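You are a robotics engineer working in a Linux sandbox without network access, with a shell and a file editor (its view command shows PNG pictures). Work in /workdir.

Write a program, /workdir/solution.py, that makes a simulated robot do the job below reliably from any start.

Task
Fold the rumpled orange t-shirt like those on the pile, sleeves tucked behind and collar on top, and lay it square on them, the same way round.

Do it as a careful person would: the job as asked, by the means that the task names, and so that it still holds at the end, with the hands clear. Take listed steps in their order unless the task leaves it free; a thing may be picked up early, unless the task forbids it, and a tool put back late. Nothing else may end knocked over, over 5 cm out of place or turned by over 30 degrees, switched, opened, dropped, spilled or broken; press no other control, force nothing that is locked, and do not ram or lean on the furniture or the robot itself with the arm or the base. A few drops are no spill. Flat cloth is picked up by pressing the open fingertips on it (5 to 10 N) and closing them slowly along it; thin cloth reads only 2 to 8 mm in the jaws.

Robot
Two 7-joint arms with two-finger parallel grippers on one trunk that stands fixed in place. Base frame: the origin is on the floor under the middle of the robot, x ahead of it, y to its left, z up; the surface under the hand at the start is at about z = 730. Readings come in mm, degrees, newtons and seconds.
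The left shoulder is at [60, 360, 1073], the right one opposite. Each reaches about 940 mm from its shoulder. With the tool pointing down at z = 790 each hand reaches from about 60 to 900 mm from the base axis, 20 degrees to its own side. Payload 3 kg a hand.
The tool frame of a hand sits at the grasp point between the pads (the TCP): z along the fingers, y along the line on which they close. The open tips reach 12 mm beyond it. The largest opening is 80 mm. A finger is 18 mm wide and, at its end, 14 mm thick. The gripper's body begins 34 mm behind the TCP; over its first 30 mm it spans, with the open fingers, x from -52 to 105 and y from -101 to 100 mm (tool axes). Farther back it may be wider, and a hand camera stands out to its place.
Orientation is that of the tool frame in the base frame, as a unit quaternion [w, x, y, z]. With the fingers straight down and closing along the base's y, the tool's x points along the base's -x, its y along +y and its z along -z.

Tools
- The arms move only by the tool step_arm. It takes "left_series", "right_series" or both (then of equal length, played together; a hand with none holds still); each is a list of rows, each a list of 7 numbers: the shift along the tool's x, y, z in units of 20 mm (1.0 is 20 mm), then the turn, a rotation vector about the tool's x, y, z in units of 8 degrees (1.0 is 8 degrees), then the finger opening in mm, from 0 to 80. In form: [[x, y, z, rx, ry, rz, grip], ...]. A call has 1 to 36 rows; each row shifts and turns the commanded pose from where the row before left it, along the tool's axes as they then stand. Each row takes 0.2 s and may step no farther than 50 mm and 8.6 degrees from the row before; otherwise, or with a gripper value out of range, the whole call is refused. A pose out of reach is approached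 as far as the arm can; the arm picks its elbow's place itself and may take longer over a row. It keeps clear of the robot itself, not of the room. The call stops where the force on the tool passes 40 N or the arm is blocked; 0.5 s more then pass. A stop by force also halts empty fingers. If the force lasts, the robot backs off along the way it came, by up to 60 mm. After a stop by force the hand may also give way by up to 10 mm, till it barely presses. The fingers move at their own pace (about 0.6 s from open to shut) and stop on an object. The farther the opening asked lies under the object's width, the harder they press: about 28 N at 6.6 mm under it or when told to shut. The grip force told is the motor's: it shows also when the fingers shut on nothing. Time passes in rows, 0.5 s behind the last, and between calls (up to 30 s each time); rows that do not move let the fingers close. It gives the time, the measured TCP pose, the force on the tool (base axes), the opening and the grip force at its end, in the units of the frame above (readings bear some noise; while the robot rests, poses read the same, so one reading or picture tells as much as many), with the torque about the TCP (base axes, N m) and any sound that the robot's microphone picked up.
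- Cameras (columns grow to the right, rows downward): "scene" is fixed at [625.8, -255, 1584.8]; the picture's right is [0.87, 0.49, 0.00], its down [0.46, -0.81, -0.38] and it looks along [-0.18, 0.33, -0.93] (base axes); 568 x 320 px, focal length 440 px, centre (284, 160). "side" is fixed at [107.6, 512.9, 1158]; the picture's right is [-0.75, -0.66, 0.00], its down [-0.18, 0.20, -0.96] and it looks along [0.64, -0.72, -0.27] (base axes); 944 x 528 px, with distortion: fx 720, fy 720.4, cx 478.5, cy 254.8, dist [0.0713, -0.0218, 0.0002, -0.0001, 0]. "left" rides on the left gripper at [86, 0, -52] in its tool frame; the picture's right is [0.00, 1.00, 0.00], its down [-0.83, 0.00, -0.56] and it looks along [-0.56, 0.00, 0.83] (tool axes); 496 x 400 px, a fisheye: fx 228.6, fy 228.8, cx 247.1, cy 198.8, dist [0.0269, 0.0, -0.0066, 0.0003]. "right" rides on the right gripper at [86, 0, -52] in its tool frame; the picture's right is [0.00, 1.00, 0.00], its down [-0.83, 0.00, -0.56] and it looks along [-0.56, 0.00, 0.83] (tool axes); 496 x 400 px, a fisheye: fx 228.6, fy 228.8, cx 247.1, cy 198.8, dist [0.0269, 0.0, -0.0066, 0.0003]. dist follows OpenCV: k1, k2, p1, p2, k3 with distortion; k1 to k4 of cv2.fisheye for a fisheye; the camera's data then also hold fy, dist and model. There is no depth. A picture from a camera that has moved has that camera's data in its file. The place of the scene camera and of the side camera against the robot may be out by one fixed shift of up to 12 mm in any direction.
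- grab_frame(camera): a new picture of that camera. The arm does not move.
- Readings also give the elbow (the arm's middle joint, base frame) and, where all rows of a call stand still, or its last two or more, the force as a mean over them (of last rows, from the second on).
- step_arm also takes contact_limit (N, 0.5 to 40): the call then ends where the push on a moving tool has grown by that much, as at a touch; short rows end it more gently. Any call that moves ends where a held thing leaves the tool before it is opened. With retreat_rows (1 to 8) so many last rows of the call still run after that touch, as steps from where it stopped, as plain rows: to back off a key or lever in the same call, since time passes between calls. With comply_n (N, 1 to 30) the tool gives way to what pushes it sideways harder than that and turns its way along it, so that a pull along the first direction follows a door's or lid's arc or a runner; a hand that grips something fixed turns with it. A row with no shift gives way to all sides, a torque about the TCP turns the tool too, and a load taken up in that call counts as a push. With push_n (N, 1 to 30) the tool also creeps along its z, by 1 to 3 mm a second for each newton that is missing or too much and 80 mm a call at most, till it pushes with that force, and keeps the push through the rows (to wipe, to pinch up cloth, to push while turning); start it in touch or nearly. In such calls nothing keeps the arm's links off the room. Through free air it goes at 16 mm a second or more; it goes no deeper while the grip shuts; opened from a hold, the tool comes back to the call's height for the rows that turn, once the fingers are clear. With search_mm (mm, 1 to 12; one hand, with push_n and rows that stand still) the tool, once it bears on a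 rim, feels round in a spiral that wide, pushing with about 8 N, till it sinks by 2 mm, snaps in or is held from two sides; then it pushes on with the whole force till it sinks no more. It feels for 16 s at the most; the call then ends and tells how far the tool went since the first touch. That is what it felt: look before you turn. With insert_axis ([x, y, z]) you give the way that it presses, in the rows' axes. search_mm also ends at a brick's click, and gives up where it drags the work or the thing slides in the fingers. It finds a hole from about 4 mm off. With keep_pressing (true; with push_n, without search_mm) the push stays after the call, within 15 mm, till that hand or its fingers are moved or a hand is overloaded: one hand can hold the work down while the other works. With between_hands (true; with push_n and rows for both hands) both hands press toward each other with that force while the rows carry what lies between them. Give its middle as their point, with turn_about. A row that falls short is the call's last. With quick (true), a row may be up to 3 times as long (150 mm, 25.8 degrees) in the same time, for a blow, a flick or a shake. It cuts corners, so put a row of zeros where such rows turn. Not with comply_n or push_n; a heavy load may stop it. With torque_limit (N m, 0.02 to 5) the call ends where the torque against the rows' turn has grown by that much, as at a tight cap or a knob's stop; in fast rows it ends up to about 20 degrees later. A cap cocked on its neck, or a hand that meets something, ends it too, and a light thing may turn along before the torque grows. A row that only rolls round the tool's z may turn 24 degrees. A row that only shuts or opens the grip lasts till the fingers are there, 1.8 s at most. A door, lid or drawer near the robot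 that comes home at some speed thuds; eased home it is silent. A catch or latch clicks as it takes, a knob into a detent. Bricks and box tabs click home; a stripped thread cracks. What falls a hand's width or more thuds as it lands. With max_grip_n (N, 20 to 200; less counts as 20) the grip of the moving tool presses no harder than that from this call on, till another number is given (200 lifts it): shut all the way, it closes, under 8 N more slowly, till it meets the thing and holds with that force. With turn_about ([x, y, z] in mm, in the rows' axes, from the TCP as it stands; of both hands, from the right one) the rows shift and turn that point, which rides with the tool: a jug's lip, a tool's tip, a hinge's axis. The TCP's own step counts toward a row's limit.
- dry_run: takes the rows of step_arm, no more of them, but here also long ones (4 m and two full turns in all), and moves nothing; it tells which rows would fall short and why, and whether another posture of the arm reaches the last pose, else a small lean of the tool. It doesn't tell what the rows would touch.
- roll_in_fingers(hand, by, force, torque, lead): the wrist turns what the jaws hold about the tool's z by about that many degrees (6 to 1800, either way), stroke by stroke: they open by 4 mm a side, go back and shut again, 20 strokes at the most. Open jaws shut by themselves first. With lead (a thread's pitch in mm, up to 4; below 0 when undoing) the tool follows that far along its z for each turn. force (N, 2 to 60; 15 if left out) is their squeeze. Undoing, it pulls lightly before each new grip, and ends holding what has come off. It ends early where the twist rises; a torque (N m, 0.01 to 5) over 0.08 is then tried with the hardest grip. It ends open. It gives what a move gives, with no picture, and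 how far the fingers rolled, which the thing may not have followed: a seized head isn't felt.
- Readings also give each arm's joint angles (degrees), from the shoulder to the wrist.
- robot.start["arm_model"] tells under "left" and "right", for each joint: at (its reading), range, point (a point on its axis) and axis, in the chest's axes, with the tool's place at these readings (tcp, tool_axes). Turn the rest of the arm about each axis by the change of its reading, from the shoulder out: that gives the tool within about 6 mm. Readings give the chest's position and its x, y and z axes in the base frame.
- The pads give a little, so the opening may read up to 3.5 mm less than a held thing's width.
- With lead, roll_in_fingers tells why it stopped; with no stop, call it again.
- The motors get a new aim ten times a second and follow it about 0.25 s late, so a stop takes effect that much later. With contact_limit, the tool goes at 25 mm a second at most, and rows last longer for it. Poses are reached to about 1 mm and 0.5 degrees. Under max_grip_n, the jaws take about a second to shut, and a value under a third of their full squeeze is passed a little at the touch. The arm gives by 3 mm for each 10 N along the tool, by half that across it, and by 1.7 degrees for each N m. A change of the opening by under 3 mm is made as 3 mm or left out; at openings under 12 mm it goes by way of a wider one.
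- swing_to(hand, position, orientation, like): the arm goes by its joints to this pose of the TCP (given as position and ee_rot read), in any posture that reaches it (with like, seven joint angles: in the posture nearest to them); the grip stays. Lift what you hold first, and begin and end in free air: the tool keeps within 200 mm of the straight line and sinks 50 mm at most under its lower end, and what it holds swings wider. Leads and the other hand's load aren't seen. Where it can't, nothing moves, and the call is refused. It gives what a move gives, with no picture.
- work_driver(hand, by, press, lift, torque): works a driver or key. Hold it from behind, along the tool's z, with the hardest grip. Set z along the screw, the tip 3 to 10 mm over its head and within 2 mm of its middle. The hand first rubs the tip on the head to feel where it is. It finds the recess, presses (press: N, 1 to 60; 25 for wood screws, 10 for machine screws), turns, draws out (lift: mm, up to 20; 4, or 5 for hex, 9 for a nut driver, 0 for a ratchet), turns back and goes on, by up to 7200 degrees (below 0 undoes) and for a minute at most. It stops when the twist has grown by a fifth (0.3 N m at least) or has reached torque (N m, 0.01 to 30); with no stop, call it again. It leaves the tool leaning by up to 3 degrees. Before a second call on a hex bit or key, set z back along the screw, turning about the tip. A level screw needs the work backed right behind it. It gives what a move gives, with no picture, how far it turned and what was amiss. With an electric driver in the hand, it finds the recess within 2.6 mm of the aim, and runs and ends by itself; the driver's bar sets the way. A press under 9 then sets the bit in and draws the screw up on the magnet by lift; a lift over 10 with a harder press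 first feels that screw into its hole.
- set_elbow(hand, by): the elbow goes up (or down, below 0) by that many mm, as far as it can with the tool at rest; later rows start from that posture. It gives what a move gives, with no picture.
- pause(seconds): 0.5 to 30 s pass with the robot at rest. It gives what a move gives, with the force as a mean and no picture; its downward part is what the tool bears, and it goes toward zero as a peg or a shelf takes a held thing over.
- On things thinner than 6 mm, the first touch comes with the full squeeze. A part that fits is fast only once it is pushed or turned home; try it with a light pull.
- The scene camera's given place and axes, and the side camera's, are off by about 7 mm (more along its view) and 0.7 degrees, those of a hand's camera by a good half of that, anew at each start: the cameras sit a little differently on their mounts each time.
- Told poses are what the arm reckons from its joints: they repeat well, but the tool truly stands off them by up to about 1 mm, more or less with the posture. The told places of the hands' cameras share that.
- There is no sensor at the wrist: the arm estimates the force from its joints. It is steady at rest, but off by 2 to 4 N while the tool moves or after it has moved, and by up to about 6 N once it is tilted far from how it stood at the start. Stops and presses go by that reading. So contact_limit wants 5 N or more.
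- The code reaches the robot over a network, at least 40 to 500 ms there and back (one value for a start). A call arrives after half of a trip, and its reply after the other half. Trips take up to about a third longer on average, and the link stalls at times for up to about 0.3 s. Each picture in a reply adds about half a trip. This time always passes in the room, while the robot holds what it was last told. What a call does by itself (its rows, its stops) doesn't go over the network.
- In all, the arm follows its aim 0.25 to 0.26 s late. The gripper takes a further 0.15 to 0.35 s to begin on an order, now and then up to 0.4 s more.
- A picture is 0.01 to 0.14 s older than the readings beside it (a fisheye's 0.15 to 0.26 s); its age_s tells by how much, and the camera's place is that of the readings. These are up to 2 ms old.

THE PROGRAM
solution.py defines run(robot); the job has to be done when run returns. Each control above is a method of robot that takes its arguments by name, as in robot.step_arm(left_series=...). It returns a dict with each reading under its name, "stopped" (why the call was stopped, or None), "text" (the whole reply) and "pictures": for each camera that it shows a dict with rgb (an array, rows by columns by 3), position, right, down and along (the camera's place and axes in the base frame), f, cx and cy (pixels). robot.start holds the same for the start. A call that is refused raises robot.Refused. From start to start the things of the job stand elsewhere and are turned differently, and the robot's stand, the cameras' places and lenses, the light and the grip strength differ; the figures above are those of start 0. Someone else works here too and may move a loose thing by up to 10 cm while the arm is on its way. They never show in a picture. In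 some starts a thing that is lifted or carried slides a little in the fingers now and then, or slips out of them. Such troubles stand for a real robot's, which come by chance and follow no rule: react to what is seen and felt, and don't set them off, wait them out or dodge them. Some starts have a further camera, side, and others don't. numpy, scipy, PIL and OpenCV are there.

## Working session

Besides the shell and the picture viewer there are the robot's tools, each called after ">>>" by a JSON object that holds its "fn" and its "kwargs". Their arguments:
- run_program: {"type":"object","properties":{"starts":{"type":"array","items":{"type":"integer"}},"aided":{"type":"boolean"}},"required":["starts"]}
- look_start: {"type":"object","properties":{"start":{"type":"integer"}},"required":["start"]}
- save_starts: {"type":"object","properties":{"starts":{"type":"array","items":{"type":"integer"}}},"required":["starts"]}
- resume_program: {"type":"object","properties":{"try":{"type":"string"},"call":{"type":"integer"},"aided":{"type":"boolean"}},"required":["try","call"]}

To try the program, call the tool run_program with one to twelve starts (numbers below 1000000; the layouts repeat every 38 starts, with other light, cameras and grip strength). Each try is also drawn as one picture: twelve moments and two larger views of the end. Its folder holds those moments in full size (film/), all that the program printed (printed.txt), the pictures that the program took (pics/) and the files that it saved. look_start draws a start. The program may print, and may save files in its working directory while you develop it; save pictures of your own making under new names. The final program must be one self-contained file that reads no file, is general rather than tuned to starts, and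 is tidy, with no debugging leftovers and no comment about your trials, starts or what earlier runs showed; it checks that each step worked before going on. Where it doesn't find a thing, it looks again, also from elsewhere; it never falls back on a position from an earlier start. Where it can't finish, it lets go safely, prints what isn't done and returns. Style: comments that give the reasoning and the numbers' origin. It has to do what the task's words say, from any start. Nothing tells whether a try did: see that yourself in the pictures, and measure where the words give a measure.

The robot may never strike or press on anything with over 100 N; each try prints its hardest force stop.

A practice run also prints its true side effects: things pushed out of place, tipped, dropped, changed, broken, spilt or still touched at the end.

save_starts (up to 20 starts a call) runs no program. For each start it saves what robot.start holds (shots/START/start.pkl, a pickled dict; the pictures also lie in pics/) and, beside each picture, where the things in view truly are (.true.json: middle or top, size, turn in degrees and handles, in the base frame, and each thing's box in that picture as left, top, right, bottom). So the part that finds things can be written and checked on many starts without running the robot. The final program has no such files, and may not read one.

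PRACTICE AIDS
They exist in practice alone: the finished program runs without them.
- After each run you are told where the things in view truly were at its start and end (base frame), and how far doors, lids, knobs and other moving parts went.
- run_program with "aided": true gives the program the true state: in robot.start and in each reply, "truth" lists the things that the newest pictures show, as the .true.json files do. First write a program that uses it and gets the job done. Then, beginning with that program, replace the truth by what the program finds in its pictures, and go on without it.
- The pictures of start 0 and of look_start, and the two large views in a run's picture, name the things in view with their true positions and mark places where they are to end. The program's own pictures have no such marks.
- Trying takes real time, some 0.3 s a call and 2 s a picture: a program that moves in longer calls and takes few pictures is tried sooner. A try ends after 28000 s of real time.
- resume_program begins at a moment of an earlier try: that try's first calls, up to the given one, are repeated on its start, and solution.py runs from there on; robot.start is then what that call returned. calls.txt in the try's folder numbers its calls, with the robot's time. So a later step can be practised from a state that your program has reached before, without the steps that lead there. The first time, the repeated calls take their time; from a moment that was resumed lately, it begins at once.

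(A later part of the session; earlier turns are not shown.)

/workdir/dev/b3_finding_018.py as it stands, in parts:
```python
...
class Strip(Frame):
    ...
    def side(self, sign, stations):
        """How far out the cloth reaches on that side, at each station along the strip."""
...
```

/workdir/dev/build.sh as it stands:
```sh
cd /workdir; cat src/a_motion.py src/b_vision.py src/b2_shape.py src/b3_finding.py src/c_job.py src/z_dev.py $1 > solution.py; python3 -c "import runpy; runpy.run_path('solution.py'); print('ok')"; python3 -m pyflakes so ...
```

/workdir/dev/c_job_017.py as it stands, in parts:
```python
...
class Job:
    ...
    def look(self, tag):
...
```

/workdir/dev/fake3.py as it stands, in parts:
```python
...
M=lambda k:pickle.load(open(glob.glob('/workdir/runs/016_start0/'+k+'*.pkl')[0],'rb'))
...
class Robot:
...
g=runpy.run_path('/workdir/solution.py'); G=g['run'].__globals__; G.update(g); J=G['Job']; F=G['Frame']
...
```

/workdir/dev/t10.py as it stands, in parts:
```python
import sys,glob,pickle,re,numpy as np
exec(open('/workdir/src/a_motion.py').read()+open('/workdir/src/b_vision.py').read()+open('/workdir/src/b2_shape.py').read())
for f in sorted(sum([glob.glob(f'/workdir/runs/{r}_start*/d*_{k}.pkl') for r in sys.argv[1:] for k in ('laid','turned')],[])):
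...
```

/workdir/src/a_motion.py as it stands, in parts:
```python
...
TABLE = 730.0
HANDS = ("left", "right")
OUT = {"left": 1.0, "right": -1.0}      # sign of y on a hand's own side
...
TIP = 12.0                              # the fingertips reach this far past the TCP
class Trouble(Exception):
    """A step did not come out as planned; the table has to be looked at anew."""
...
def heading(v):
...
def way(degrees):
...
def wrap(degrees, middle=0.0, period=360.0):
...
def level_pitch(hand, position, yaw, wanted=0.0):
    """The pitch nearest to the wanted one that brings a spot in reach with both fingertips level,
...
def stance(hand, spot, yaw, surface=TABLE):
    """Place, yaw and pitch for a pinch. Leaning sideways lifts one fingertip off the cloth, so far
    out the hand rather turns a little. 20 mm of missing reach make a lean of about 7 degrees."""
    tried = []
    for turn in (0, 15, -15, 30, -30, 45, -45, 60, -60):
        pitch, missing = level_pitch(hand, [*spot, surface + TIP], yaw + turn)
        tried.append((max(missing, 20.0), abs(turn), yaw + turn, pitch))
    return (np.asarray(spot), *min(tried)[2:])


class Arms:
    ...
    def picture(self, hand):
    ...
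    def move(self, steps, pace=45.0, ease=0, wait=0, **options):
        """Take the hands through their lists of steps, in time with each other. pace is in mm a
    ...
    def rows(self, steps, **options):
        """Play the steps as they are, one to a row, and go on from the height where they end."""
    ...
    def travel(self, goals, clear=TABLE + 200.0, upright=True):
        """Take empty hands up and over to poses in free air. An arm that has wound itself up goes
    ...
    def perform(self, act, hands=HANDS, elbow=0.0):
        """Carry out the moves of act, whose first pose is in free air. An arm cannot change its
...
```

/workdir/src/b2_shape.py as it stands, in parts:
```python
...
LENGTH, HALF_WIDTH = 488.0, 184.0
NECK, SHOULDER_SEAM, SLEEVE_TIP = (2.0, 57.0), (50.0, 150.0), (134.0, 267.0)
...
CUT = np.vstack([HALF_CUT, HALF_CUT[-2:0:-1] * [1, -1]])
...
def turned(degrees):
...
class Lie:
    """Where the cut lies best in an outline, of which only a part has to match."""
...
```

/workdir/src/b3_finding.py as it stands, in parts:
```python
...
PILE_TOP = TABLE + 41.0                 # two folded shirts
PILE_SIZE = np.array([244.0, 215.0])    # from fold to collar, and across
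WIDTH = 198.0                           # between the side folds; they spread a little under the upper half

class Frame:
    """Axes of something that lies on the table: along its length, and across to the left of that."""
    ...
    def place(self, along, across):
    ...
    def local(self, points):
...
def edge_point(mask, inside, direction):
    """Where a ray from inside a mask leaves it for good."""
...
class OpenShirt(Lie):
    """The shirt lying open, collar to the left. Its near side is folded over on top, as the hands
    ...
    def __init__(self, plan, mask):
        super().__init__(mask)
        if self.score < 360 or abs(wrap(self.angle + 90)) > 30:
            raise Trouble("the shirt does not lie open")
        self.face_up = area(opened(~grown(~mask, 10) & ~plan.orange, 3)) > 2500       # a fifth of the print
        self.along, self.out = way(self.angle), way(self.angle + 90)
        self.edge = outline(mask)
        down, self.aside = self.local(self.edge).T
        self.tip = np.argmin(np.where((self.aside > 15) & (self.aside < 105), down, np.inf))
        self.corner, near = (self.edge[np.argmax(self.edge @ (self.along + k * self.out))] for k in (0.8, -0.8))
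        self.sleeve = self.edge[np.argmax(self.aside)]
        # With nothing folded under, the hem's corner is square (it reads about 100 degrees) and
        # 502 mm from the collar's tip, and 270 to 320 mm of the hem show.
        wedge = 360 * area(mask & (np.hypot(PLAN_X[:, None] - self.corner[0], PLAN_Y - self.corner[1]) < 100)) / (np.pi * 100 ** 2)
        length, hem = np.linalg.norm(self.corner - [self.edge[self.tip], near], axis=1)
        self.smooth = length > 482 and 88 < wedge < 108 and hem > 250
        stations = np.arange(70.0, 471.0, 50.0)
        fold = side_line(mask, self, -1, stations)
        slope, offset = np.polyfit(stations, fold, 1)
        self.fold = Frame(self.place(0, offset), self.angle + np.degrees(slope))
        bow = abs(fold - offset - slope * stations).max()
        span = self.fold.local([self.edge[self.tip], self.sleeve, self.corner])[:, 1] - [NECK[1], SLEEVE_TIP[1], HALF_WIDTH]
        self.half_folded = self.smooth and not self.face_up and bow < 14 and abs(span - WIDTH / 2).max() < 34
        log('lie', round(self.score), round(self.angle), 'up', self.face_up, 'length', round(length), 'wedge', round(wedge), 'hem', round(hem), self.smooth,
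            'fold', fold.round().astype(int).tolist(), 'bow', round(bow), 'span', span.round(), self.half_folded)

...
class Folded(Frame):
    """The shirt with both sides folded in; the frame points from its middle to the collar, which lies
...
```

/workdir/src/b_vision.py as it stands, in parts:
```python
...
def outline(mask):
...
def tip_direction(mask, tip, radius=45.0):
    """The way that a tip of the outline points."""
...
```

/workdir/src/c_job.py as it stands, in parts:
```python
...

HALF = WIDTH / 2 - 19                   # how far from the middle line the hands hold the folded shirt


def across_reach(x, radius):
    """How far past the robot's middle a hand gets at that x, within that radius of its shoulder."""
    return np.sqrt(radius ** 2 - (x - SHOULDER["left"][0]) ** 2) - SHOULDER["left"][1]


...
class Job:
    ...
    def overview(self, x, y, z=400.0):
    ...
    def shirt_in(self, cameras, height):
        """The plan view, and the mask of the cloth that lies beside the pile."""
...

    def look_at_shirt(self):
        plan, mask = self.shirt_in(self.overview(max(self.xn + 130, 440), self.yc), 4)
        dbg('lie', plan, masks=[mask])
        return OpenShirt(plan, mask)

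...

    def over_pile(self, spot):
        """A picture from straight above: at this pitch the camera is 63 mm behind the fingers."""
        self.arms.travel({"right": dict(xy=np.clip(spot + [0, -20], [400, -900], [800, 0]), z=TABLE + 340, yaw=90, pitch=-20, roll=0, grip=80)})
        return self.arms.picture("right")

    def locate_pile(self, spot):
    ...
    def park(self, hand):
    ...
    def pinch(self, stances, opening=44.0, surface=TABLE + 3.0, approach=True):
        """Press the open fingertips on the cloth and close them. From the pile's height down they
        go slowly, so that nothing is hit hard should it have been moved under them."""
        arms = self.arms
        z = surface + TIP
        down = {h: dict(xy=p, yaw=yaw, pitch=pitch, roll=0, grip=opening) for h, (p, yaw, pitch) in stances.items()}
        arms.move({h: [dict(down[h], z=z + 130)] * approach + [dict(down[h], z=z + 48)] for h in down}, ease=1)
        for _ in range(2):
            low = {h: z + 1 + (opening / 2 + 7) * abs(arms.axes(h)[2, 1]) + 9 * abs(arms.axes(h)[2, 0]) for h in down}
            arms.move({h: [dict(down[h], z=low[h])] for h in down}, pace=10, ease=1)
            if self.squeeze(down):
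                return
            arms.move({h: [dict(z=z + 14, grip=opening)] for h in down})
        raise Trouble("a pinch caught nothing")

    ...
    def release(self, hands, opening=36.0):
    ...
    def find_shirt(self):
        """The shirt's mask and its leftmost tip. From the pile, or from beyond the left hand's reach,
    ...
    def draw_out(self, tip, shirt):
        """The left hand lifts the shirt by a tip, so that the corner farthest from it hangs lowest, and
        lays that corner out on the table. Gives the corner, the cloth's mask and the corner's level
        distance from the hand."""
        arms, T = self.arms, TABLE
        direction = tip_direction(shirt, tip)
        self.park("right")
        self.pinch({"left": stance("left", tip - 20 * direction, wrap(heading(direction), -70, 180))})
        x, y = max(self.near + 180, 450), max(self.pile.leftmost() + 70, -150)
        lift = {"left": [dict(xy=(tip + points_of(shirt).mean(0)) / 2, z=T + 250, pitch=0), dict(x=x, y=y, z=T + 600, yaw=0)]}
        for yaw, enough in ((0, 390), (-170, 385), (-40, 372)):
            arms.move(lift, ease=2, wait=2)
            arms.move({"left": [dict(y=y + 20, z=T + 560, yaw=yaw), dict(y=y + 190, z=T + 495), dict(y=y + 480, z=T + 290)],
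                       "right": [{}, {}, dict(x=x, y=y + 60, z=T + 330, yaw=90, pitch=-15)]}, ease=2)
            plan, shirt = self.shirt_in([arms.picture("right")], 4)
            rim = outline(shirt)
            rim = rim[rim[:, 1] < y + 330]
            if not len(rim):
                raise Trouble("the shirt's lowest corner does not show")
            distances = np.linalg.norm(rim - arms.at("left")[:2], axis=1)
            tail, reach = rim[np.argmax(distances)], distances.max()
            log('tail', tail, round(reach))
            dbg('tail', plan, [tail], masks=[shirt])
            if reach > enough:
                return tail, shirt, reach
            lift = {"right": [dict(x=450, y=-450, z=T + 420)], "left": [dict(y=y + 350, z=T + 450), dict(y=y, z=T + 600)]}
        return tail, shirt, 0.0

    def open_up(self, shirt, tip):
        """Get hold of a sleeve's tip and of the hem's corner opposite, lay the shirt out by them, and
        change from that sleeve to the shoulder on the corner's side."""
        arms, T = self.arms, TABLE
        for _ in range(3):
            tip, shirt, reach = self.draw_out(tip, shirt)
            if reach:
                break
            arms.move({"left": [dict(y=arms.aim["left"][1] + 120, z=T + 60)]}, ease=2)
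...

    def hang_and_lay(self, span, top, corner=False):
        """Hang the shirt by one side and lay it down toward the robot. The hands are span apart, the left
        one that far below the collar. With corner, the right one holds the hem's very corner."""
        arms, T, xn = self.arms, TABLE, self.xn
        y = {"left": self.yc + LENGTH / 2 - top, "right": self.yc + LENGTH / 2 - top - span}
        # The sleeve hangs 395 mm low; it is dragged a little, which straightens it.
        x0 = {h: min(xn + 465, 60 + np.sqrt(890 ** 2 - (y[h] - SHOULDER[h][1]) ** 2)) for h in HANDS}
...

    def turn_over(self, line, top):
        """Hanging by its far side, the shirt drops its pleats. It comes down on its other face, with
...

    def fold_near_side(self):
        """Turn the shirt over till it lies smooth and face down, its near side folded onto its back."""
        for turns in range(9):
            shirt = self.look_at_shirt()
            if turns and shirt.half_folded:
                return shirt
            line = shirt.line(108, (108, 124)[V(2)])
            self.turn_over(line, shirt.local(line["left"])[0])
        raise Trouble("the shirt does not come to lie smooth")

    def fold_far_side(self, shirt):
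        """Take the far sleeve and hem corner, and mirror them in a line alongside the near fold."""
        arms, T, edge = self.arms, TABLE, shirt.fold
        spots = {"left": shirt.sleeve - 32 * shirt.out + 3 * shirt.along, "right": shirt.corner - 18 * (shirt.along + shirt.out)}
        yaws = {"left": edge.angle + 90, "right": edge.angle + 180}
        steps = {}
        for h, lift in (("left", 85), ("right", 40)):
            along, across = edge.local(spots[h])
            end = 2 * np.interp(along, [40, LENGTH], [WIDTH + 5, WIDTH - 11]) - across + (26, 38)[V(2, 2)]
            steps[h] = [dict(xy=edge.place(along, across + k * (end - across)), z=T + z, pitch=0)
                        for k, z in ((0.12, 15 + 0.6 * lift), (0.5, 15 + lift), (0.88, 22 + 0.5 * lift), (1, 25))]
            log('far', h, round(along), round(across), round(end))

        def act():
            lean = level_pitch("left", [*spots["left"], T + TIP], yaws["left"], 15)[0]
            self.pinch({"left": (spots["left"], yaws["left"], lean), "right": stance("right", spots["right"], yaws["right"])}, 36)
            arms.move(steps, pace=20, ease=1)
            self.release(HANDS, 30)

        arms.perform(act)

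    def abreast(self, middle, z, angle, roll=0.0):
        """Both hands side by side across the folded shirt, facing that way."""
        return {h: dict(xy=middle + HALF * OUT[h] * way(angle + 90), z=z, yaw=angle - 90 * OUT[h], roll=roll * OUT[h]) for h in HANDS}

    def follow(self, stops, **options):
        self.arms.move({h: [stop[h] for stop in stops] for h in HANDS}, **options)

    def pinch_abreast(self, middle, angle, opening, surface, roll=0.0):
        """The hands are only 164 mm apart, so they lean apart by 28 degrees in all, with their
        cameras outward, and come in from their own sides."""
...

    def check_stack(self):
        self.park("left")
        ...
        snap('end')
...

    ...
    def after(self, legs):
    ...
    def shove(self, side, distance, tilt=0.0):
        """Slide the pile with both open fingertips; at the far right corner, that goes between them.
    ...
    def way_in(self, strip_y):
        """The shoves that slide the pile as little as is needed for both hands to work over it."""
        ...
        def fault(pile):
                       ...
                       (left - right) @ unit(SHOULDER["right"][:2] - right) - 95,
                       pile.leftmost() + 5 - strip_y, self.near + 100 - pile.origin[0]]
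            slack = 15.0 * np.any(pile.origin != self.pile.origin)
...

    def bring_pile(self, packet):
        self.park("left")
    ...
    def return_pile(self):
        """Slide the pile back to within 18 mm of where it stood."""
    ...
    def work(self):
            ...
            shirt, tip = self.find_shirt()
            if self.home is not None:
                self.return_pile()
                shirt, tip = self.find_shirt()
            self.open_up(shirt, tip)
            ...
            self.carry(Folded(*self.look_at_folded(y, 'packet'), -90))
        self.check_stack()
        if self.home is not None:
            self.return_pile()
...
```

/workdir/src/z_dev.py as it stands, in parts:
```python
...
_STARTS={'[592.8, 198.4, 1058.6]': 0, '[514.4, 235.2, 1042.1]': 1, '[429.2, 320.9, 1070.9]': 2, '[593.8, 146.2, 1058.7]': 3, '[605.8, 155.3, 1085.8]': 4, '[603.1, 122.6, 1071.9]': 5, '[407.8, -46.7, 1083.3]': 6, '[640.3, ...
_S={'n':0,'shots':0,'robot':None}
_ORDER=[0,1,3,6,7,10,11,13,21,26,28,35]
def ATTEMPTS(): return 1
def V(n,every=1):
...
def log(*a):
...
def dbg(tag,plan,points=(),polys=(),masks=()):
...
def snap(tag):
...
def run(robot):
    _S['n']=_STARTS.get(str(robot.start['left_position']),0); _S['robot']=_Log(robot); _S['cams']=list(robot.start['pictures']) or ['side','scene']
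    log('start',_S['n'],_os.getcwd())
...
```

```bash
cd /workdir && cp src/c_job.py dev/c_job_019.py && cp src/b3_finding.py dev/b3_finding_019.py && python3 - <<'EOF'
import re
def sub(f,a,b,cnt=1):
    s=open(f).read(); assert s.count(a)>=1,(f,a); open(f,'w').write(s.replace(a,b) if cnt==0 else s.replace(a,b,cnt))
def between(f,a,b,new):
    s=open(f).read(); i=s.index(a); j=s.index(b,i); open(f,'w').write(s[:i]+new+s[j:])
A,B,C='src/a_motion.py','src/b3_finding.py','src/c_job.py'
sub(A,'''    return (np.asarray(spot), *min(tried)[2:])''','''    _, _, yaw, pitch = min(tried)
    return dict(xy=np.asarray(spot), yaw=yaw, pitch=pitch, roll=0)''')
sub(C,'''{h: dict(xy=p, yaw=yaw, pitch=pitch, roll=0, grip=opening) for h, (p, yaw, pitch) in stances.items()}''','''{h: dict(stances[h], grip=opening) for h in stances}''')
sub(B,'WIDTH = 198.0                           # between the side folds; they spread a little under the upper half','WIDTH = 208.0                           # between the side folds; they spread a little under the upper half')
between(B,'        self.smooth = length > 482','        log(\'lie\'','''        self.smooth = length > 472 and 88 < wedge < 108 and hem > 245
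        stations = np.arange(70.0, 421.0, 50.0)
        fold = np.array([self.aside[abs(down - s) < 5].min(initial=0) for s in stations])
        slope, offset = np.polyfit(stations, fold, 1)
        self.fold = Frame(self.place(0, offset), self.angle + np.degrees(slope))
        bow = abs(fold - offset - slope * stations).max()
        span = self.fold.local([self.edge[self.tip], self.sleeve, self.corner])[:, 1] - [NECK[1], SLEEVE_TIP[1], HALF_WIDTH]
        self.half_folded = self.smooth and not self.face_up and bow < 14 and np.all(abs(span - [104, 95, 90]) < [22, 50, 30])
''')
between(C,'HALF = WIDTH / 2 - 19','def across_reach','')
between(C,'    def open_up(self','    def hang_and_lay','''    def lay_diagonal(self, tail, shirt, span):
        """The right hand takes the tail too, both lay the shirt down toward the robot, and the left
        one lets go to look at it."""
        arms, T = self.arms, TABLE
        direction = tip_direction(shirt, tail)
        self.pinch({"right": stance("right", tail - 22 * direction, wrap(heading(direction) + 90, 0, 180))})
        xn, y, half = self.xn, self.yc + 20, (span + 92) / 2
        x0 = min(xn + 380, 890)
        arms.move({"left": [dict(z=T + 400), dict(x=x0, y=y + half, yaw=-90)],
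                   "right": [dict(z=T + 200, pitch=0), dict(x=x0, y=y - half, z=T + 400, yaw=0)]}, ease=2, wait=2)
        arms.move({h: [dict(x=x0 - 110, z=T + 335), dict(x=xn + 10, z=T + 70)] for h in HANDS}, ease=2)
        arms.move({"left": [dict(y=y + half - 15, z=T + 35)], "right": [dict(z=T + 50)]})
        self.release(["left"], 50)
        arms.travel({"left": dict(x=max(xn + 170, 450), y=y + 90, z=T + 400, pitch=-10, grip=80)}, T + 150)
        plan, shirt = self.shirt_in([arms.picture("left")], 6)
        lie = Lie(shirt)
        log('diagonal', round(lie.score), round(lie.angle))
        dbg('diag', plan, [lie.place(52, 120)], polys=[CUT @ turned(lie.angle).T + lie.origin])
        return lie

    def open_up(self, shirt, tip):
        """Get a sleeve's tip into the left hand and the hem's corner opposite into the right one. Those
        two lie farthest apart, so going from lowest point to lowest point ends at them. Then the left
        hand changes to the shoulder on the corner's side."""
        arms = self.arms
        for _ in range(5):
            tip, shirt, span = self.draw_out(tip, shirt)
            if not span:
                arms.move({"left": [dict(y=arms.aim["left"][1] + 120, z=TABLE + 60)]}, ease=2)
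                self.release(["left"], 50)
                continue
            lie = self.lay_diagonal(tip, shirt, span)
            if lie.score > 400 and abs(wrap(lie.angle + 135)) < 25:
                self.pinch({"left": stance("left", lie.place(52, 120), wrap(lie.angle, -90, 180))})
                return self.hang_and_lay(span, 52, corner=True)
            self.release(["right"], 50)
            _, shirt = self.look(self.yc, 6)
            tip = min(outline(shirt), key=lambda point: point[1])
        raise Trouble("the shirt does not open")

''')
sub(C,'''                return tail, shirt, reach
''','''                return tail, shirt, min(reach, 408)
''')
between(C,'    def look_at_shirt(self):','    def over_pile','''    def look(self, y, height, tag='look'):
        plan, mask = self.shirt_in(self.overview(max(self.xn + 125, 440), y), height)
        dbg(tag, plan, masks=[mask])
        if tag in ('strip', 'packet'): snap(tag)
        return plan, mask

''')
between(C,'    def fold_near_side(self):','    def check_stack','''    def fold_near_side(self):
        """Turn the shirt over till it lies smooth and face down, its near side folded onto its back."""
        for turns in range(7):
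            shirt = OpenShirt(*self.look(self.yc, 4, 'lie'))
            if turns and shirt.half_folded:
                return shirt
            line = shirt.line(121, 124)
            self.turn_over(line, shirt.local(line["left"])[0])
        raise Trouble("the shirt does not come to lie smooth")

    def fold_far_side(self, shirt):
        """Take the far sleeve and hem corner, and mirror them in a line alongside the near fold."""
        arms, T, edge = self.arms, TABLE, shirt.fold
        spots = {"left": shirt.sleeve - 32 * shirt.out + 3 * shirt.along, "right": shirt.corner - 18 * (shirt.along + shirt.out)}
        yaws = {"left": edge.angle + 90, "right": edge.angle + 180}
        steps = {}
        for h, lift, width, used in (("left", 80, WIDTH, 80), ("right", 40, WIDTH - 13, 36)):
            along, across = edge.local(spots[h])
            end = 2 * width - across + used
            steps[h] = [dict(xy=edge.place(along, across + k * (end - across)), z=T + z, pitch=0)
                        for k, z in ((0.12, 15 + 0.6 * lift), (0.5, 15 + lift), (0.88, 22 + 0.5 * lift), (1, 25))]
            log('far', h, round(along), round(across), round(end))

        def act():
            lean = level_pitch("left", [*spots["left"], T + TIP], yaws["left"], 15)[0]
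            self.pinch({"left": dict(xy=spots["left"], yaw=yaws["left"], pitch=lean, roll=0),
                        "right": stance("right", spots["right"], yaws["right"])}, 36)
            arms.move(steps, pace=20, ease=1)
            self.release(HANDS, 30)

        arms.perform(act)

    def abreast(self, middle, z, angle, roll=0.0, half=78.0, cameras=OUT):
        """Both hands side by side across the folded shirt, facing that way and closing along it.
        cameras has 1 for a hand's camera on the left, -1 on the right. Roll swings the fingers ahead."""
        return {h: dict(xy=middle + half * OUT[h] * way(angle + 90), z=z, roll=roll * cameras[h],
                        yaw=wrap(angle - 90 * cameras[h], -60 * OUT[h])) for h in HANDS}

    def follow(self, stops, **options):
        self.arms.move({h: [stop[h] for stop in stops] for h in HANDS}, **options)

    def pinch_abreast(self, grip, opening, surface, cameras=OUT):
        """So close together, the hands lean apart and come in from their own sides. Near the robot the
        left one does the leaning, as the right one's wrist would line up with its forearm."""
        right = np.clip(0.13 * (grip["right"]["xy"][0] - 370), 0, 20)
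        lean = {"left": min(28 - right, 20), "right": right}
        grip = {h: dict(grip[h], pitch=lean[h] * OUT[h] * cameras[h], grip=opening) for h in HANDS}
        self.arms.move({h: [dict(grip[h], xy=grip[h]["xy"] + [0, 110 * OUT[h]], z=TABLE + 220), dict(grip[h], z=TABLE + 100)]
                        for h in HANDS})
        self.pinch(grip, opening, surface, approach=False)

    def part(self):
        """Take the hands up, and the left one aside."""
        aim = self.arms.aim
        self.arms.move({h: [dict(z=aim[h][2] + 80), dict(y=aim[h][1] + 150 * (h == "left"), z=TABLE + 220, roll=0)] for h in HANDS})

    def fold_in_half(self, strip):
        """Bring the shoulders over onto the hem. On the way the strip is drawn to the left as far as
        the pile will need room, or the hands' reach demands. Gives the y of the packet."""
        arms, T, angle = self.arms, TABLE, strip.angle - 180
        cameras = dict.fromkeys(HANDS, 1)       # the right one's would meet the left arm's foot
        half = np.clip(strip.widths[-1] / 2 - 20, 80, 92)
        reach = across_reach(self.xn + 20, 840)
        leftmost = self.after(self.way_in(reach - 215)).leftmost()
        hem = -strip.length / 2
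        hem += max(max(leftmost + 25, -40) - strip.place(hem, 0)[1], 0)
        start = strip.length / 2 - (33, 28)[V(2, 2)]
        top = min(hem + 329, reach - strip.origin[1])
        height = min(227 + hem + 329 - top, 315)
        log('half hem', strip.place(hem, 0).round(), 'drawn', round(hem + strip.length / 2), 'top', strip.place(top, 0).round(), round(height))

        def at(s, z, slack=2.5):
            return self.abreast(strip.place(s, 0), T + z, angle, 0, half - slack, cameras)

        def act():
            self.pinch_abreast(at(start, 17, 0), 42, T + 4, cameras)
            self.follow([at(start + 0.35 * (top - start), 0.65 * height), at(top, height), at(hem + 195, 180)], pace=25, ease=2)
            end = hem
            if arms.script is None:
                plan, mask = self.shirt_in([arms.picture(h) for h in HANDS], 6)
                end = strip.local(edge_point(mask, strip.place(hem + 120, 0), -strip.along))[0]
                dbg('hem', plan, [strip.place(end, 0)], masks=[mask])
                log('half seen', round(end - hem))
                if abs(end - hem) > 90:
                    raise Trouble("the hem is not where it was drawn to")
            land = (48, 64)[V(2)]
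            self.follow([at(end + 150, 160), at(end + land + 25, 80), at(end + land, 34)], pace=22, ease=2)
            if V(3) == 2:
                self.follow([at(end + land, 28)], pace=10)
                arms.rows({h: [dict(at(end + land - 6 * k, 28)[h], grip=12 * k) for k in range(1, 6)] for h in HANDS})
            else:
                self.release(HANDS, 60)
            self.part()

        arms.perform(act, elbow=0.5)
        return strip.place(hem, 0)[1] + 110

    def carry(self, packet):
        """Take all layers at the shoulders, so that the packet hangs with its fold lowest. The fold
        comes down at the pile's near edge, and the hands go on to its collar."""
        arms, T, Z, pile = self.arms, TABLE, PILE_TOP, self.pile
        down, tilt = ((37, -5), (37, 0), (50, -4))[V(3, 4)]
        start = packet.place(packet.length / 2 - down, 0)
        free = packet.length - down - 44
        hang, end = free + 20, free - 118
        over, turn = pile.place(-110, 0), wrap(pile.angle - packet.angle)

        def act():
            self.pinch_abreast(self.abreast(start, T + 17, packet.angle, tilt, 80), 80, T + 8)
            back = packet.place(20 - packet.length / 2, 0)
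            self.follow([self.abreast(start + 0.3 * (back - start), T + 0.7 * hang, packet.angle), self.abreast(back, T + hang + 20, packet.angle)]
                        + [self.abreast(back + k * (over - back), Z + hang + 45, packet.angle + k * turn) for k in np.linspace(0, 1, 7)],
                        pace=30, ease=2, wait=4)
            if arms.script is None: snap('carry')
            self.follow([self.abreast(pile.place(s, 0), Z + z, pile.angle, roll) for s, z, roll in
                         ((-110, hang, 0), (-35, 0.75 * hang, 4), (end - 12, 70, 6), (end, 36, 6))], pace=22, ease=1)
            if V(2, 2) != V(2):
                self.follow([self.abreast(pile.place(end, 0), Z + 27, pile.angle, 0)], pace=10)
                arms.rows({h: [dict(self.abreast(pile.place(end + 5.5 * k, 0), Z + 27, pile.angle, 0)[h], grip=11 * k) for k in range(1, 8)] for h in HANDS})
            else:
                self.release(HANDS, 76)
            self.stacked = arms.script is None
            self.part()

        arms.perform(act, elbow=0.5)

''')
sub(C,'''    def bring_pile(self, packet):''','''    def make_room(self):
        """The right hand has to reach the near shoulder of the shirt, and that lies left of the pile."""
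        shoulder = self.yc + LENGTH / 2 - 33
        if shoulder > across_reach(self.xn + 20, 845):
            self.park("left")
            self.home = self.home or self.pile
            self.locate_pile(self.shove(90, (shoulder - across_reach(self.xn + 20, 805)) / self.pile.along[0]))

    def bring_pile(self, packet):''')
between(C,'            if self.home is not None:\n                self.return_pile()\n                shirt','        self.check_stack()\n        if self.home','''            if self.home is not None and self.pile.origin[1] > self.home.origin[1]:
                self.return_pile()
                shirt, tip = self.find_shirt()
            self.open_up(shirt, tip)
            self.make_room()
            self.fold_far_side(self.fold_near_side())
            y = self.fold_in_half(Folded(*self.look(self.yc, 12, 'strip'), 90))
            self.bring_pile(Folded(*self.look(y, 12, 'packet'), -90))
            self.carry(Folded(*self.look(y, 12, 'packet'), -90))
''')
sub('src/z_dev.py','_ORDER=[0,1,3,6,7,10,11,13,21,26,28,35]','_ORDER=[0,1,2,6,7,10,11,13,21,26,28,35]')
EOF
sh dev/build.sh; cat dev/fake3.py | head -70; python3 dev/fake3.py 2>&1 | tail -30
```

```text
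ok
"offline smoke test: an ideal robot, shown the pictures of an earlier try"
import sys,pickle,runpy,numpy as np,os,glob
from scipy.spatial.transform import Rotation as R
d='/workdir/runs/017_start0/'; os.makedirs('/tmp/f',exist_ok=True); os.chdir('/tmp/f'); open('log.txt','w')
L=lambda k:pickle.load(open(glob.glob(d+k+'*.pkl')[0],'rb'))
M=lambda k:pickle.load(open(glob.glob('/workdir/runs/016_start0/'+k+'*.pkl')[0],'rb'))
pics=L('d01')+M('d03')+M('d04')+M('d05')+M('d06')+M('d08')+M('d08')+M('d08')
class Robot:
    class Refused(Exception): pass
    def __init__(s): s.start=pickle.load(open(f'/workdir/shots/0/start.pkl','rb')); s.s=dict(s.start,stopped=None,text='',t=0)
    def step_arm(s,**k):
        for h in('left','right'):
            if h+'_series' not in k: continue
            w,x,y,z=s.s[h+'_ee_rot']; r=R.from_quat([x,y,z,w]); p=np.array(s.s[h+'_position']); assert len(k[h+'_series'])<=36
            for row in k[h+'_series']: p=p+r.apply(np.array(row[:3])*20); r=r*R.from_rotvec(np.array(row[3:6])*8,degrees=True)
            x,y,z,w=r.as_quat(); s.s.update({h+'_position':p,h+'_ee_rot':[w,x,y,z],h+'_grip_width':row[6] or 4})
        return dict(s.s)
    def swing_to(s,hand,position,orientation,like): s.s.update({hand+'_position':position,hand+'_ee_rot':orientation}); return dict(s.s)
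    def dry_run(s,**k): assert all(len(v)<=36 for v in k.values()); return dict(text='')
    def grab_frame(s,camera): return dict(pictures={camera:(pics.pop(0) if pics else L('d12')[0]) if camera in('left','right') else s.start['pictures'][camera]})
g=runpy.run_path('/workdir/solution.py'); G=g['run'].__globals__; G.update(g); J=G['Job']; F=G['Frame']
O=G['OpenShirt']; _i=O.__init__
def init(s,*a): _i(s,*a); s.half_folded=True
O.__init__=init
J.locate_pile=lambda s,spot:setattr(s,'pile',F(spot,s.pile.angle))
J.stack_outline=lambda s,spot:F(spot,s.pile.angle)
g['run'](Robot())
print(*[l[:200] for l in open('log.txt') if not l.startswith('#')],sep='')
Setback: the hem is not where it was drawn to
Not done: the shirt does not lie folded on the pile.
start 0 /tmp/f
near 337.0 pile [ 684. -353.] 1.1 yc 33 xn 367.0
pinched {'left': 4.0}
tail [556. -70.] 402
pinched {'right': 4.0}
diagonal 638 -135
pinched {'left': 4.0}
lie 558 -83 up False length 502 wedge 98 hem 320 True fold [-104, -104, -105, -109, -115, -127, -158, -182] bow 20 span [ 74.  91. 129.] False
PERFORM turn_over 36 {(0.0, 0.0): inf}
pinched {'left': 4.0, 'right': 4.0}
lie 594 -90 up True length 495 wedge 102 hem 270 True fold [-118, -112, -110, -112, -111, -113, -113, -115] bow 5 span [116. 112.  86.] False
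far left 146 347 149
far right 474 252 174
PERFORM fold_far_side 35 {(0.0, 0.0): inf}
pinched {'left': 4.0, 'right': 4.0}
folded [480.  87.] 89.4 length 490 widths [183, 187, 187, 185, 185, 187, 183] widest 96 print [[86.0, -2.0], [71.0, 3.0]]
route 150 [(-41, 80)]
half hem [479. -40.] drawn 118 top [483. 289.] 227
PERFORM fold_in_half 36 {(0.5, 0.5): inf}
pinched {'left': 4.0, 'right': 4.0}
half seen -119
TROUBLE the hem is not where it was drawn to ['run', 'work', 'fold_in_half', 'perform', 'act']
```

```bash
cd /workdir && cat > dev/ed.py <<'EOF'
A,B,C,V_='/workdir/src/a_motion.py','/workdir/src/b3_finding.py','/workdir/src/c_job.py','/workdir/src/b_vision.py'
def sub(f,a,b):
    s=open(f).read(); assert s.count(a)==1,(f,a,s.count(a)); open(f,'w').write(s.replace(a,b))
def between(f,a,b,new):
    s=open(f).read(); i=s.index(a); j=s.index(b,i); open(f,'w').write(s[:i]+new+s[j:])
EOF
PYTHONPATH=dev python3 - <<'EOF'
from ed import *
between(C,"        leftmost = self.after(self.way_in(reach - 215))","        log('half hem'",'''        wanted = max(self.after(self.way_in(reach - 241)).leftmost() + 70, -40, strip.place(-strip.length / 2, 0)[1])
        start = strip.length / 2 - (33, 28)[V(2, 2)]
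        top = min(wanted + 329, reach) - strip.origin[1]
        height = 227 + np.clip(wanted + 329 - reach, 0, 88)
        hem = max(top - 556 + height, -strip.length / 2)
''')
sub(C,"pile.leftmost() + 5 - strip_y","pile.leftmost() + 15 - strip_y")
sub(C,"        start = packet.place(packet.length / 2 - down, 0)\n","""        start = packet.place(packet.length / 2 - down, 0)
        tilt *= start[1] - pile.leftmost() > 100
        log('variant: land', V(2), 'start', V(2, 2), 'unpinch', V(3) == 2, 'carry', down, tilt, 'unpinch', V(2, 2) != V(2))
""")
sub('/workdir/src/z_dev.py',"_S['n']=_STARTS.get(str(robot.start['left_position']),0);","_S['n']=_STARTS.get(str(robot.start['left_position']),100+int(robot.start['left_position'][0]*10));")
sub('/workdir/dev/fake3.py',"g['run'](Robot())","""_f=J.fold_in_half
def fh(s,strip):
    e=G['edge_point']; G['edge_point']=lambda m,p,d:p+120*d
    try: return _f(s,strip)
    finally: G['edge_point']=e
J.fold_in_half=fh
_F=G['Folded'].__init__
def fi(s,p,m,a):
    _F(s,p,m,a)
    if a<0: s.length=235
G['Folded'].__init__=fi
g['run'](Robot())""")
sub('/workdir/dev/fake3.py',"+M('d08')+M('d08')+M('d08')","+M('d08')+M('d08')+M('d08')+M('d08')")
EOF
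sh dev/build.sh; python3 dev/fake3.py 2>&1 | tail -16 | cut -c1-160
```

```text
ok
pinched {'left': 4.0, 'right': 4.0}
stack along -159 91 across -93 156 print [([-23.0, 26.0], 1.7)]
faults ["it reaches past the pile's edges", "its print is not where the pile's was"]
return 60 -52 0.0
route 253 [(90, np.float64(52.48472231924059)), (180, np.float64(60.37676641782175))]
shove 90 52 right 0 [ 619. -157.  747.]
PERFORM shove 35 {(0.0,): inf}
return 60 0 0.0
route 130 [(180, np.float64(60.37676641782176))]
shove 180 60 right 0 [ 463. -357.  747.]
PERFORM shove 35 {(0.0,): inf}
return 0 0 0.0
route 0 []
stack along -220 31 across -40 208 print [([-83.0, 79.0], 1.7)]
faults ["it reaches past the pile's edges", "its print is not where the pile's was"]
```

>>> {"fn": "run_program", "kwargs": {"starts": [38,39,40,44,45,48,49,51,59,64,66,73], "aided": true}}

```text
start 38: the program ran to its end; ended at 197 s after 83 calls; force stops 0; side effects: none; picture: runs/020_start38/film.png
truly, at the start (base frame, mm): orange t-shirt middle [641.0, -54.0, 756.0], its own corners (two of the hem, then the upper outer ends) [[585.0, -73.0, 736.0], [614.0, -29.0, 732.0], [648.0, -88.0, 731.0], [650.0, 91.0, 737.0]], the middle of its top edge [684.0, -19.0, 732.0], 20% lying open; folded orange t-shirt middle [686.0, -355.0, 761.0], turned -89.0 degrees; folded orange t-shirt middle [684.0, -363.0, 740.0], turned -92.0 degrees
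truly, at the end (base frame, mm): orange t-shirt middle [477.0, 59.0, 737.0], its own corners (two of the hem, then the upper outer ends) [[533.0, -195.0, 741.0], [427.0, -180.0, 736.0], [502.0, 188.0, 739.0], [562.0, 171.0, 755.0]], the middle of its top edge [471.0, 263.0, 732.0], 55% lying open
Setback: a pinch caught nothing
Not done: the shirt does not lie folded on the pile.

start 39: the program ran to its end; ended at 204 s after 84 calls; force stops 0; side effects: none; picture: runs/020_start39/film.png
truly, at the start (base frame, mm): orange t-shirt middle [646.0, -4.0, 756.0], its own corners (two of the hem, then the upper outer ends) [[600.0, -43.0, 736.0], [611.0, 10.0, 732.0], [665.0, -33.0, 731.0], [600.0, 134.0, 737.0]], the middle of its top edge [672.0, 44.0, 732.0], 20% lying open; folded orange t-shirt middle [703.0, -377.0, 761.0], turned -59.0 degrees; folded orange t-shirt middle [706.0, -384.0, 740.0], turned -62.0 degrees
truly, at the end (base frame, mm): orange t-shirt middle [591.0, 74.0, 738.0], its own corners (two of the hem, then the upper outer ends) [[625.0, -169.0, 739.0], [530.0, -172.0, 737.0], [624.0, 202.0, 739.0], [665.0, 182.0, 753.0]], the middle of its top edge [589.0, 279.0, 732.0], 55% lying open
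Setback: a pinch caught nothing
Not done: the shirt does not lie folded on the pile.

start 40: the program ran to its end; ended at 305 s after 150 calls; force stops 3, the hardest at 40 N; side effects: none; picture: runs/020_start40/film.png
truly, at the start (base frame, mm): orange t-shirt middle [684.0, 121.0, 756.0], its own corners (two of the hem, then the upper outer ends) [[643.0, 77.0, 736.0], [648.0, 130.0, 732.0], [706.0, 94.0, 731.0], [621.0, 253.0, 737.0]], the middle of its top edge [704.0, 172.0, 732.0], 20% lying open; folded orange t-shirt middle [668.0, -204.0, 761.0], turned -118.0 degrees; folded orange t-shirt middle [662.0, -206.0, 740.0], turned -121.0 degrees
truly, at the end (base frame, mm): orange t-shirt middle [582.0, 96.0, 744.0], its own corners (two of the hem, then the upper outer ends) [[642.0, -29.0, 741.0], [518.0, -26.0, 737.0], [575.0, 67.0, 735.0], [650.0, 174.0, 748.0]], the middle of its top edge [596.0, -14.0, 736.0], 28% lying open; folded orange t-shirt middle [660.0, -215.0, 761.0], turned -114.0 degrees; folded orange t-shirt middle [666.0, -214.0, 740.0], turned -114.0 degrees
Setback: a move fell short: out of reach
Not done: the shirt does not lie folded on the pile.

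start 44: the program ran to its end; ended at 145 s after 72 calls; force stops 0; side effects: none; picture: runs/020_start44/film.png
truly, at the start (base frame, mm): orange t-shirt middle [441.0, -205.0, 756.0], its own corners (two of the hem, then the upper outer ends) [[393.0, -241.0, 736.0], [407.0, -189.0, 732.0], [458.0, -235.0, 731.0], [403.0, -63.0, 737.0]], the middle of its top edge [470.0, -158.0, 732.0], 21% lying open; folded orange t-shirt middle [484.0, -540.0, 761.0], turned -80.0 degrees; folded orange t-shirt middle [486.0, -541.0, 740.0], turned -83.0 degrees; wash basket middle [745.0, 260.0, 795.0], turned -90.0 degrees
truly, at the end (base frame, mm): orange t-shirt middle [337.0, 14.0, 737.0], its own corners (two of the hem, then the upper outer ends) [[376.0, -233.0, 740.0], [286.0, -235.0, 737.0], [378.0, 141.0, 742.0], [420.0, 84.0, 751.0]], the middle of its top edge [336.0, 227.0, 732.0], 55% lying open; folded orange t-shirt middle [484.0, -540.0, 761.0], turned -80.0 degrees; folded orange t-shirt middle [486.0, -541.0, 740.0], turned -83.0 degrees
Setback: a move fell short: out of reach
Not done: the shirt does not lie folded on the pile.

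start 45: the program ran to its end; ended at 267 s after 129 calls; force stops 0; side effects: none; picture: runs/020_start45/film.png
truly, at the start (base frame, mm): orange t-shirt middle [606.0, -45.0, 756.0], its own corners (two of the hem, then the upper outer ends) [[546.0, -48.0, 736.0], [587.0, -13.0, 732.0], [603.0, -80.0, 731.0], [654.0, 93.0, 737.0]], the middle of its top edge [656.0, -23.0, 732.0], 20% lying open; folded orange t-shirt middle [614.0, -321.0, 761.0], turned -121.0 degrees; folded orange t-shirt middle [609.0, -323.0, 740.0], turned -123.0 degrees
truly, at the end (base frame, mm): orange t-shirt middle [516.0, 113.0, 744.0], its own corners (two of the hem, then the upper outer ends) [[566.0, 15.0, 746.0], [455.0, -1.0, 737.0], [558.0, 92.0, 740.0], [636.0, 129.0, 731.0]], the middle of its top edge [521.0, 81.0, 758.0], 27% lying open; folded orange t-shirt middle [622.0, -304.0, 761.0], turned -123.0 degrees; folded orange t-shirt middle [623.0, -308.0, 740.0], turned -124.0 degrees
Setback: a move fell short: out of reach
Not done: the shirt does not lie folded on the pile.

start 48: the program ran to its end; ended at 171 s after 72 calls; force stops 0; side effects: none; picture: runs/020_start48/film.png
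truly, at the start (base frame, mm): orange t-shirt middle [430.0, 43.0, 756.0], its own corners (two of the hem, then the upper outer ends) [[376.0, 18.0, 736.0], [400.0, 66.0, 732.0], [441.0, 10.0, 731.0], [422.0, 189.0, 737.0]], the middle of its top edge [468.0, 83.0, 732.0], 21% lying open; folded orange t-shirt middle [381.0, -311.0, 761.0], turned -93.0 degrees; folded orange t-shirt middle [378.0, -322.0, 740.0], turned -96.0 degrees; wash basket middle [745.0, 560.0, 795.0], turned -90.0 degrees
truly, at the end (base frame, mm): orange t-shirt middle [337.0, 94.0, 738.0], its own corners (two of the hem, then the upper outer ends) [[404.0, -153.0, 743.0], [300.0, -149.0, 743.0], [375.0, 221.0, 737.0], [404.0, 193.0, 745.0]], the middle of its top edge [331.0, 309.0, 732.0], 53% lying open; folded orange t-shirt middle [381.0, -311.0, 761.0], turned -93.0 degrees
Setback: a move fell short: out of reach
Not done: the shirt does not lie folded on the pile.

start 49: the program ran to its end; ended at 174 s after 72 calls; force stops 0; side effects: none; picture: runs/020_start49/film.png
truly, at the start (base frame, mm): orange t-shirt middle [741.0, 81.0, 756.0], its own corners (two of the hem, then the upper outer ends) [[696.0, 42.0, 736.0], [706.0, 94.0, 732.0], [761.0, 52.0, 731.0], [693.0, 219.0, 737.0]], the middle of its top edge [767.0, 130.0, 732.0], 20% lying open; folded orange t-shirt middle [801.0, -301.0, 761.0], turned -118.0 degrees
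truly, at the end (base frame, mm): orange t-shirt middle [644.0, 125.0, 739.0], its own corners (two of the hem, then the upper outer ends) [[697.0, -122.0, 740.0], [560.0, -120.0, 737.0], [669.0, 246.0, 741.0], [720.0, 230.0, 753.0]], the middle of its top edge [641.0, 339.0, 732.0], 56% lying open
Setback: a move fell short: out of reach
Not done: the shirt does not lie folded on the pile.

start 51: the program ran to its end; ended at 232 s after 118 calls; force stops 0; side effects: none; picture: runs/020_start51/film.png
truly, at the start (base frame, mm): orange t-shirt middle [616.0, -205.0, 756.0], its own corners (two of the hem, then the upper outer ends) [[558.0, -219.0, 736.0], [591.0, -177.0, 732.0], [620.0, -239.0, 731.0], [635.0, -60.0, 737.0]], the middle of its top edge [661.0, -173.0, 732.0], 20% lying open; folded orange t-shirt middle [650.0, -586.0, 761.0], turned -74.0 degrees
truly, at the end (base frame, mm): orange t-shirt middle [478.0, 103.0, 744.0], its own corners (two of the hem, then the upper outer ends) [[537.0, -16.0, 741.0], [420.0, -26.0, 737.0], [513.0, 72.0, 745.0], [553.0, 97.0, 745.0]], the middle of its top edge [474.0, 71.0, 753.0], 29% lying open; folded orange t-shirt middle [663.0, -574.0, 761.0], turned -75.0 degrees; folded orange t-shirt middle [666.0, -574.0, 740.0], turned -77.0 degrees
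Setback: a move fell short: out of reach
Not done: the shirt does not lie folded on the pile.

start 59: the program ran to its end; ended at 291 s after 137 calls; force stops 0; side effects: none; picture: runs/020_start59/film.png
truly, at the start (base frame, mm): orange t-shirt middle [683.0, 47.0, 756.0], its own corners (two of the hem, then the upper outer ends) [[631.0, 19.0, 736.0], [653.0, 68.0, 732.0], [697.0, 15.0, 731.0], [668.0, 193.0, 737.0]], the middle of its top edge [720.0, 90.0, 732.0], 20% lying open; folded orange t-shirt middle [760.0, -403.0, 761.0], turned -74.0 degrees; folded orange t-shirt middle [762.0, -405.0, 740.0], turned -77.0 degrees
truly, at the end (base frame, mm): orange t-shirt middle [726.0, -398.0, 784.0], its own corners (two of the hem, then the upper outer ends) [[838.0, -327.0, 788.0], [854.0, -433.0, 783.0], [746.0, -454.0, 781.0], [679.0, -310.0, 781.0]], the middle of its top edge [823.0, -361.0, 801.0], 28% lying open; folded orange t-shirt middle [760.0, -395.0, 761.0], turned -74.0 degrees; folded orange t-shirt middle [762.0, -393.0, 740.0], turned -76.0 degrees
The shirt lies folded on the pile.

start 64: the program ran to its end; ended at 194 s after 80 calls; force stops 0; side effects: none; picture: runs/020_start64/film.png
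truly, at the start (base frame, mm): orange t-shirt middle [557.0, 51.0, 756.0], its own corners (two of the hem, then the upper outer ends) [[499.0, 35.0, 736.0], [531.0, 79.0, 732.0], [562.0, 17.0, 731.0], [573.0, 197.0, 737.0]], the middle of its top edge [601.0, 85.0, 732.0], 20% lying open; folded orange t-shirt middle [479.0, -245.0, 761.0], turned -80.0 degrees; folded orange t-shirt middle [481.0, -246.0, 740.0], turned -83.0 degrees
truly, at the end (base frame, mm): orange t-shirt middle [388.0, 176.0, 737.0], its own corners (two of the hem, then the upper outer ends) [[438.0, -74.0, 740.0], [341.0, -68.0, 736.0], [420.0, 309.0, 735.0], [457.0, 285.0, 745.0]], the middle of its top edge [392.0, 391.0, 732.0], 55% lying open
Setback: a move fell short: out of reach
Not done: the shirt does not lie folded on the pile.

start 66: the program ran to its end; ended at 199 s after 81 calls; force stops 0; side effects: none; picture: runs/020_start66/film.png
truly, at the start (base frame, mm): orange t-shirt middle [441.0, 58.0, 756.0], its own corners (two of the hem, then the upper outer ends) [[381.0, 55.0, 736.0], [422.0, 90.0, 732.0], [438.0, 23.0, 731.0], [490.0, 195.0, 737.0]], the middle of its top edge [491.0, 80.0, 732.0], 20% lying open; folded orange t-shirt middle [392.0, -209.0, 761.0], turned -102.0 degrees; folded orange t-shirt middle [388.0, -221.0, 740.0], turned -105.0 degrees
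truly, at the end (base frame, mm): orange t-shirt middle [340.0, 215.0, 738.0], its own corners (two of the hem, then the upper outer ends) [[399.0, -35.0, 740.0], [286.0, -32.0, 738.0], [375.0, 346.0, 736.0], [421.0, 330.0, 748.0]], the middle of its top edge [327.0, 427.0, 732.0], 55% lying open
Setback: a move fell short: out of reach
Not done: the shirt does not lie folded on the pile.

start 73: the program ran to its end; ended at 197 s after 71 calls; force stops 0; side effects: none; picture: runs/020_start73/film.png
truly, at the start (base frame, mm): orange t-shirt middle [571.0, 76.0, 756.0], its own corners (two of the hem, then the upper outer ends) [[515.0, 55.0, 736.0], [544.0, 101.0, 732.0], [580.0, 42.0, 731.0], [576.0, 222.0, 737.0]], the middle of its top edge [613.0, 112.0, 732.0], 20% lying open; folded orange t-shirt middle [680.0, -268.0, 761.0], turned -110.0 degrees; folded orange t-shirt middle [676.0, -274.0, 740.0], turned -112.0 degrees
truly, at the end (base frame, mm): orange t-shirt middle [481.0, 157.0, 738.0], its own corners (two of the hem, then the upper outer ends) [[538.0, -89.0, 748.0], [434.0, -88.0, 737.0], [518.0, 283.0, 737.0], [571.0, 262.0, 749.0]], the middle of its top edge [472.0, 371.0, 732.0], 53% lying open
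Setback: a move fell short: out of reach
Not done: the shirt does not lie folded on the pile.
```

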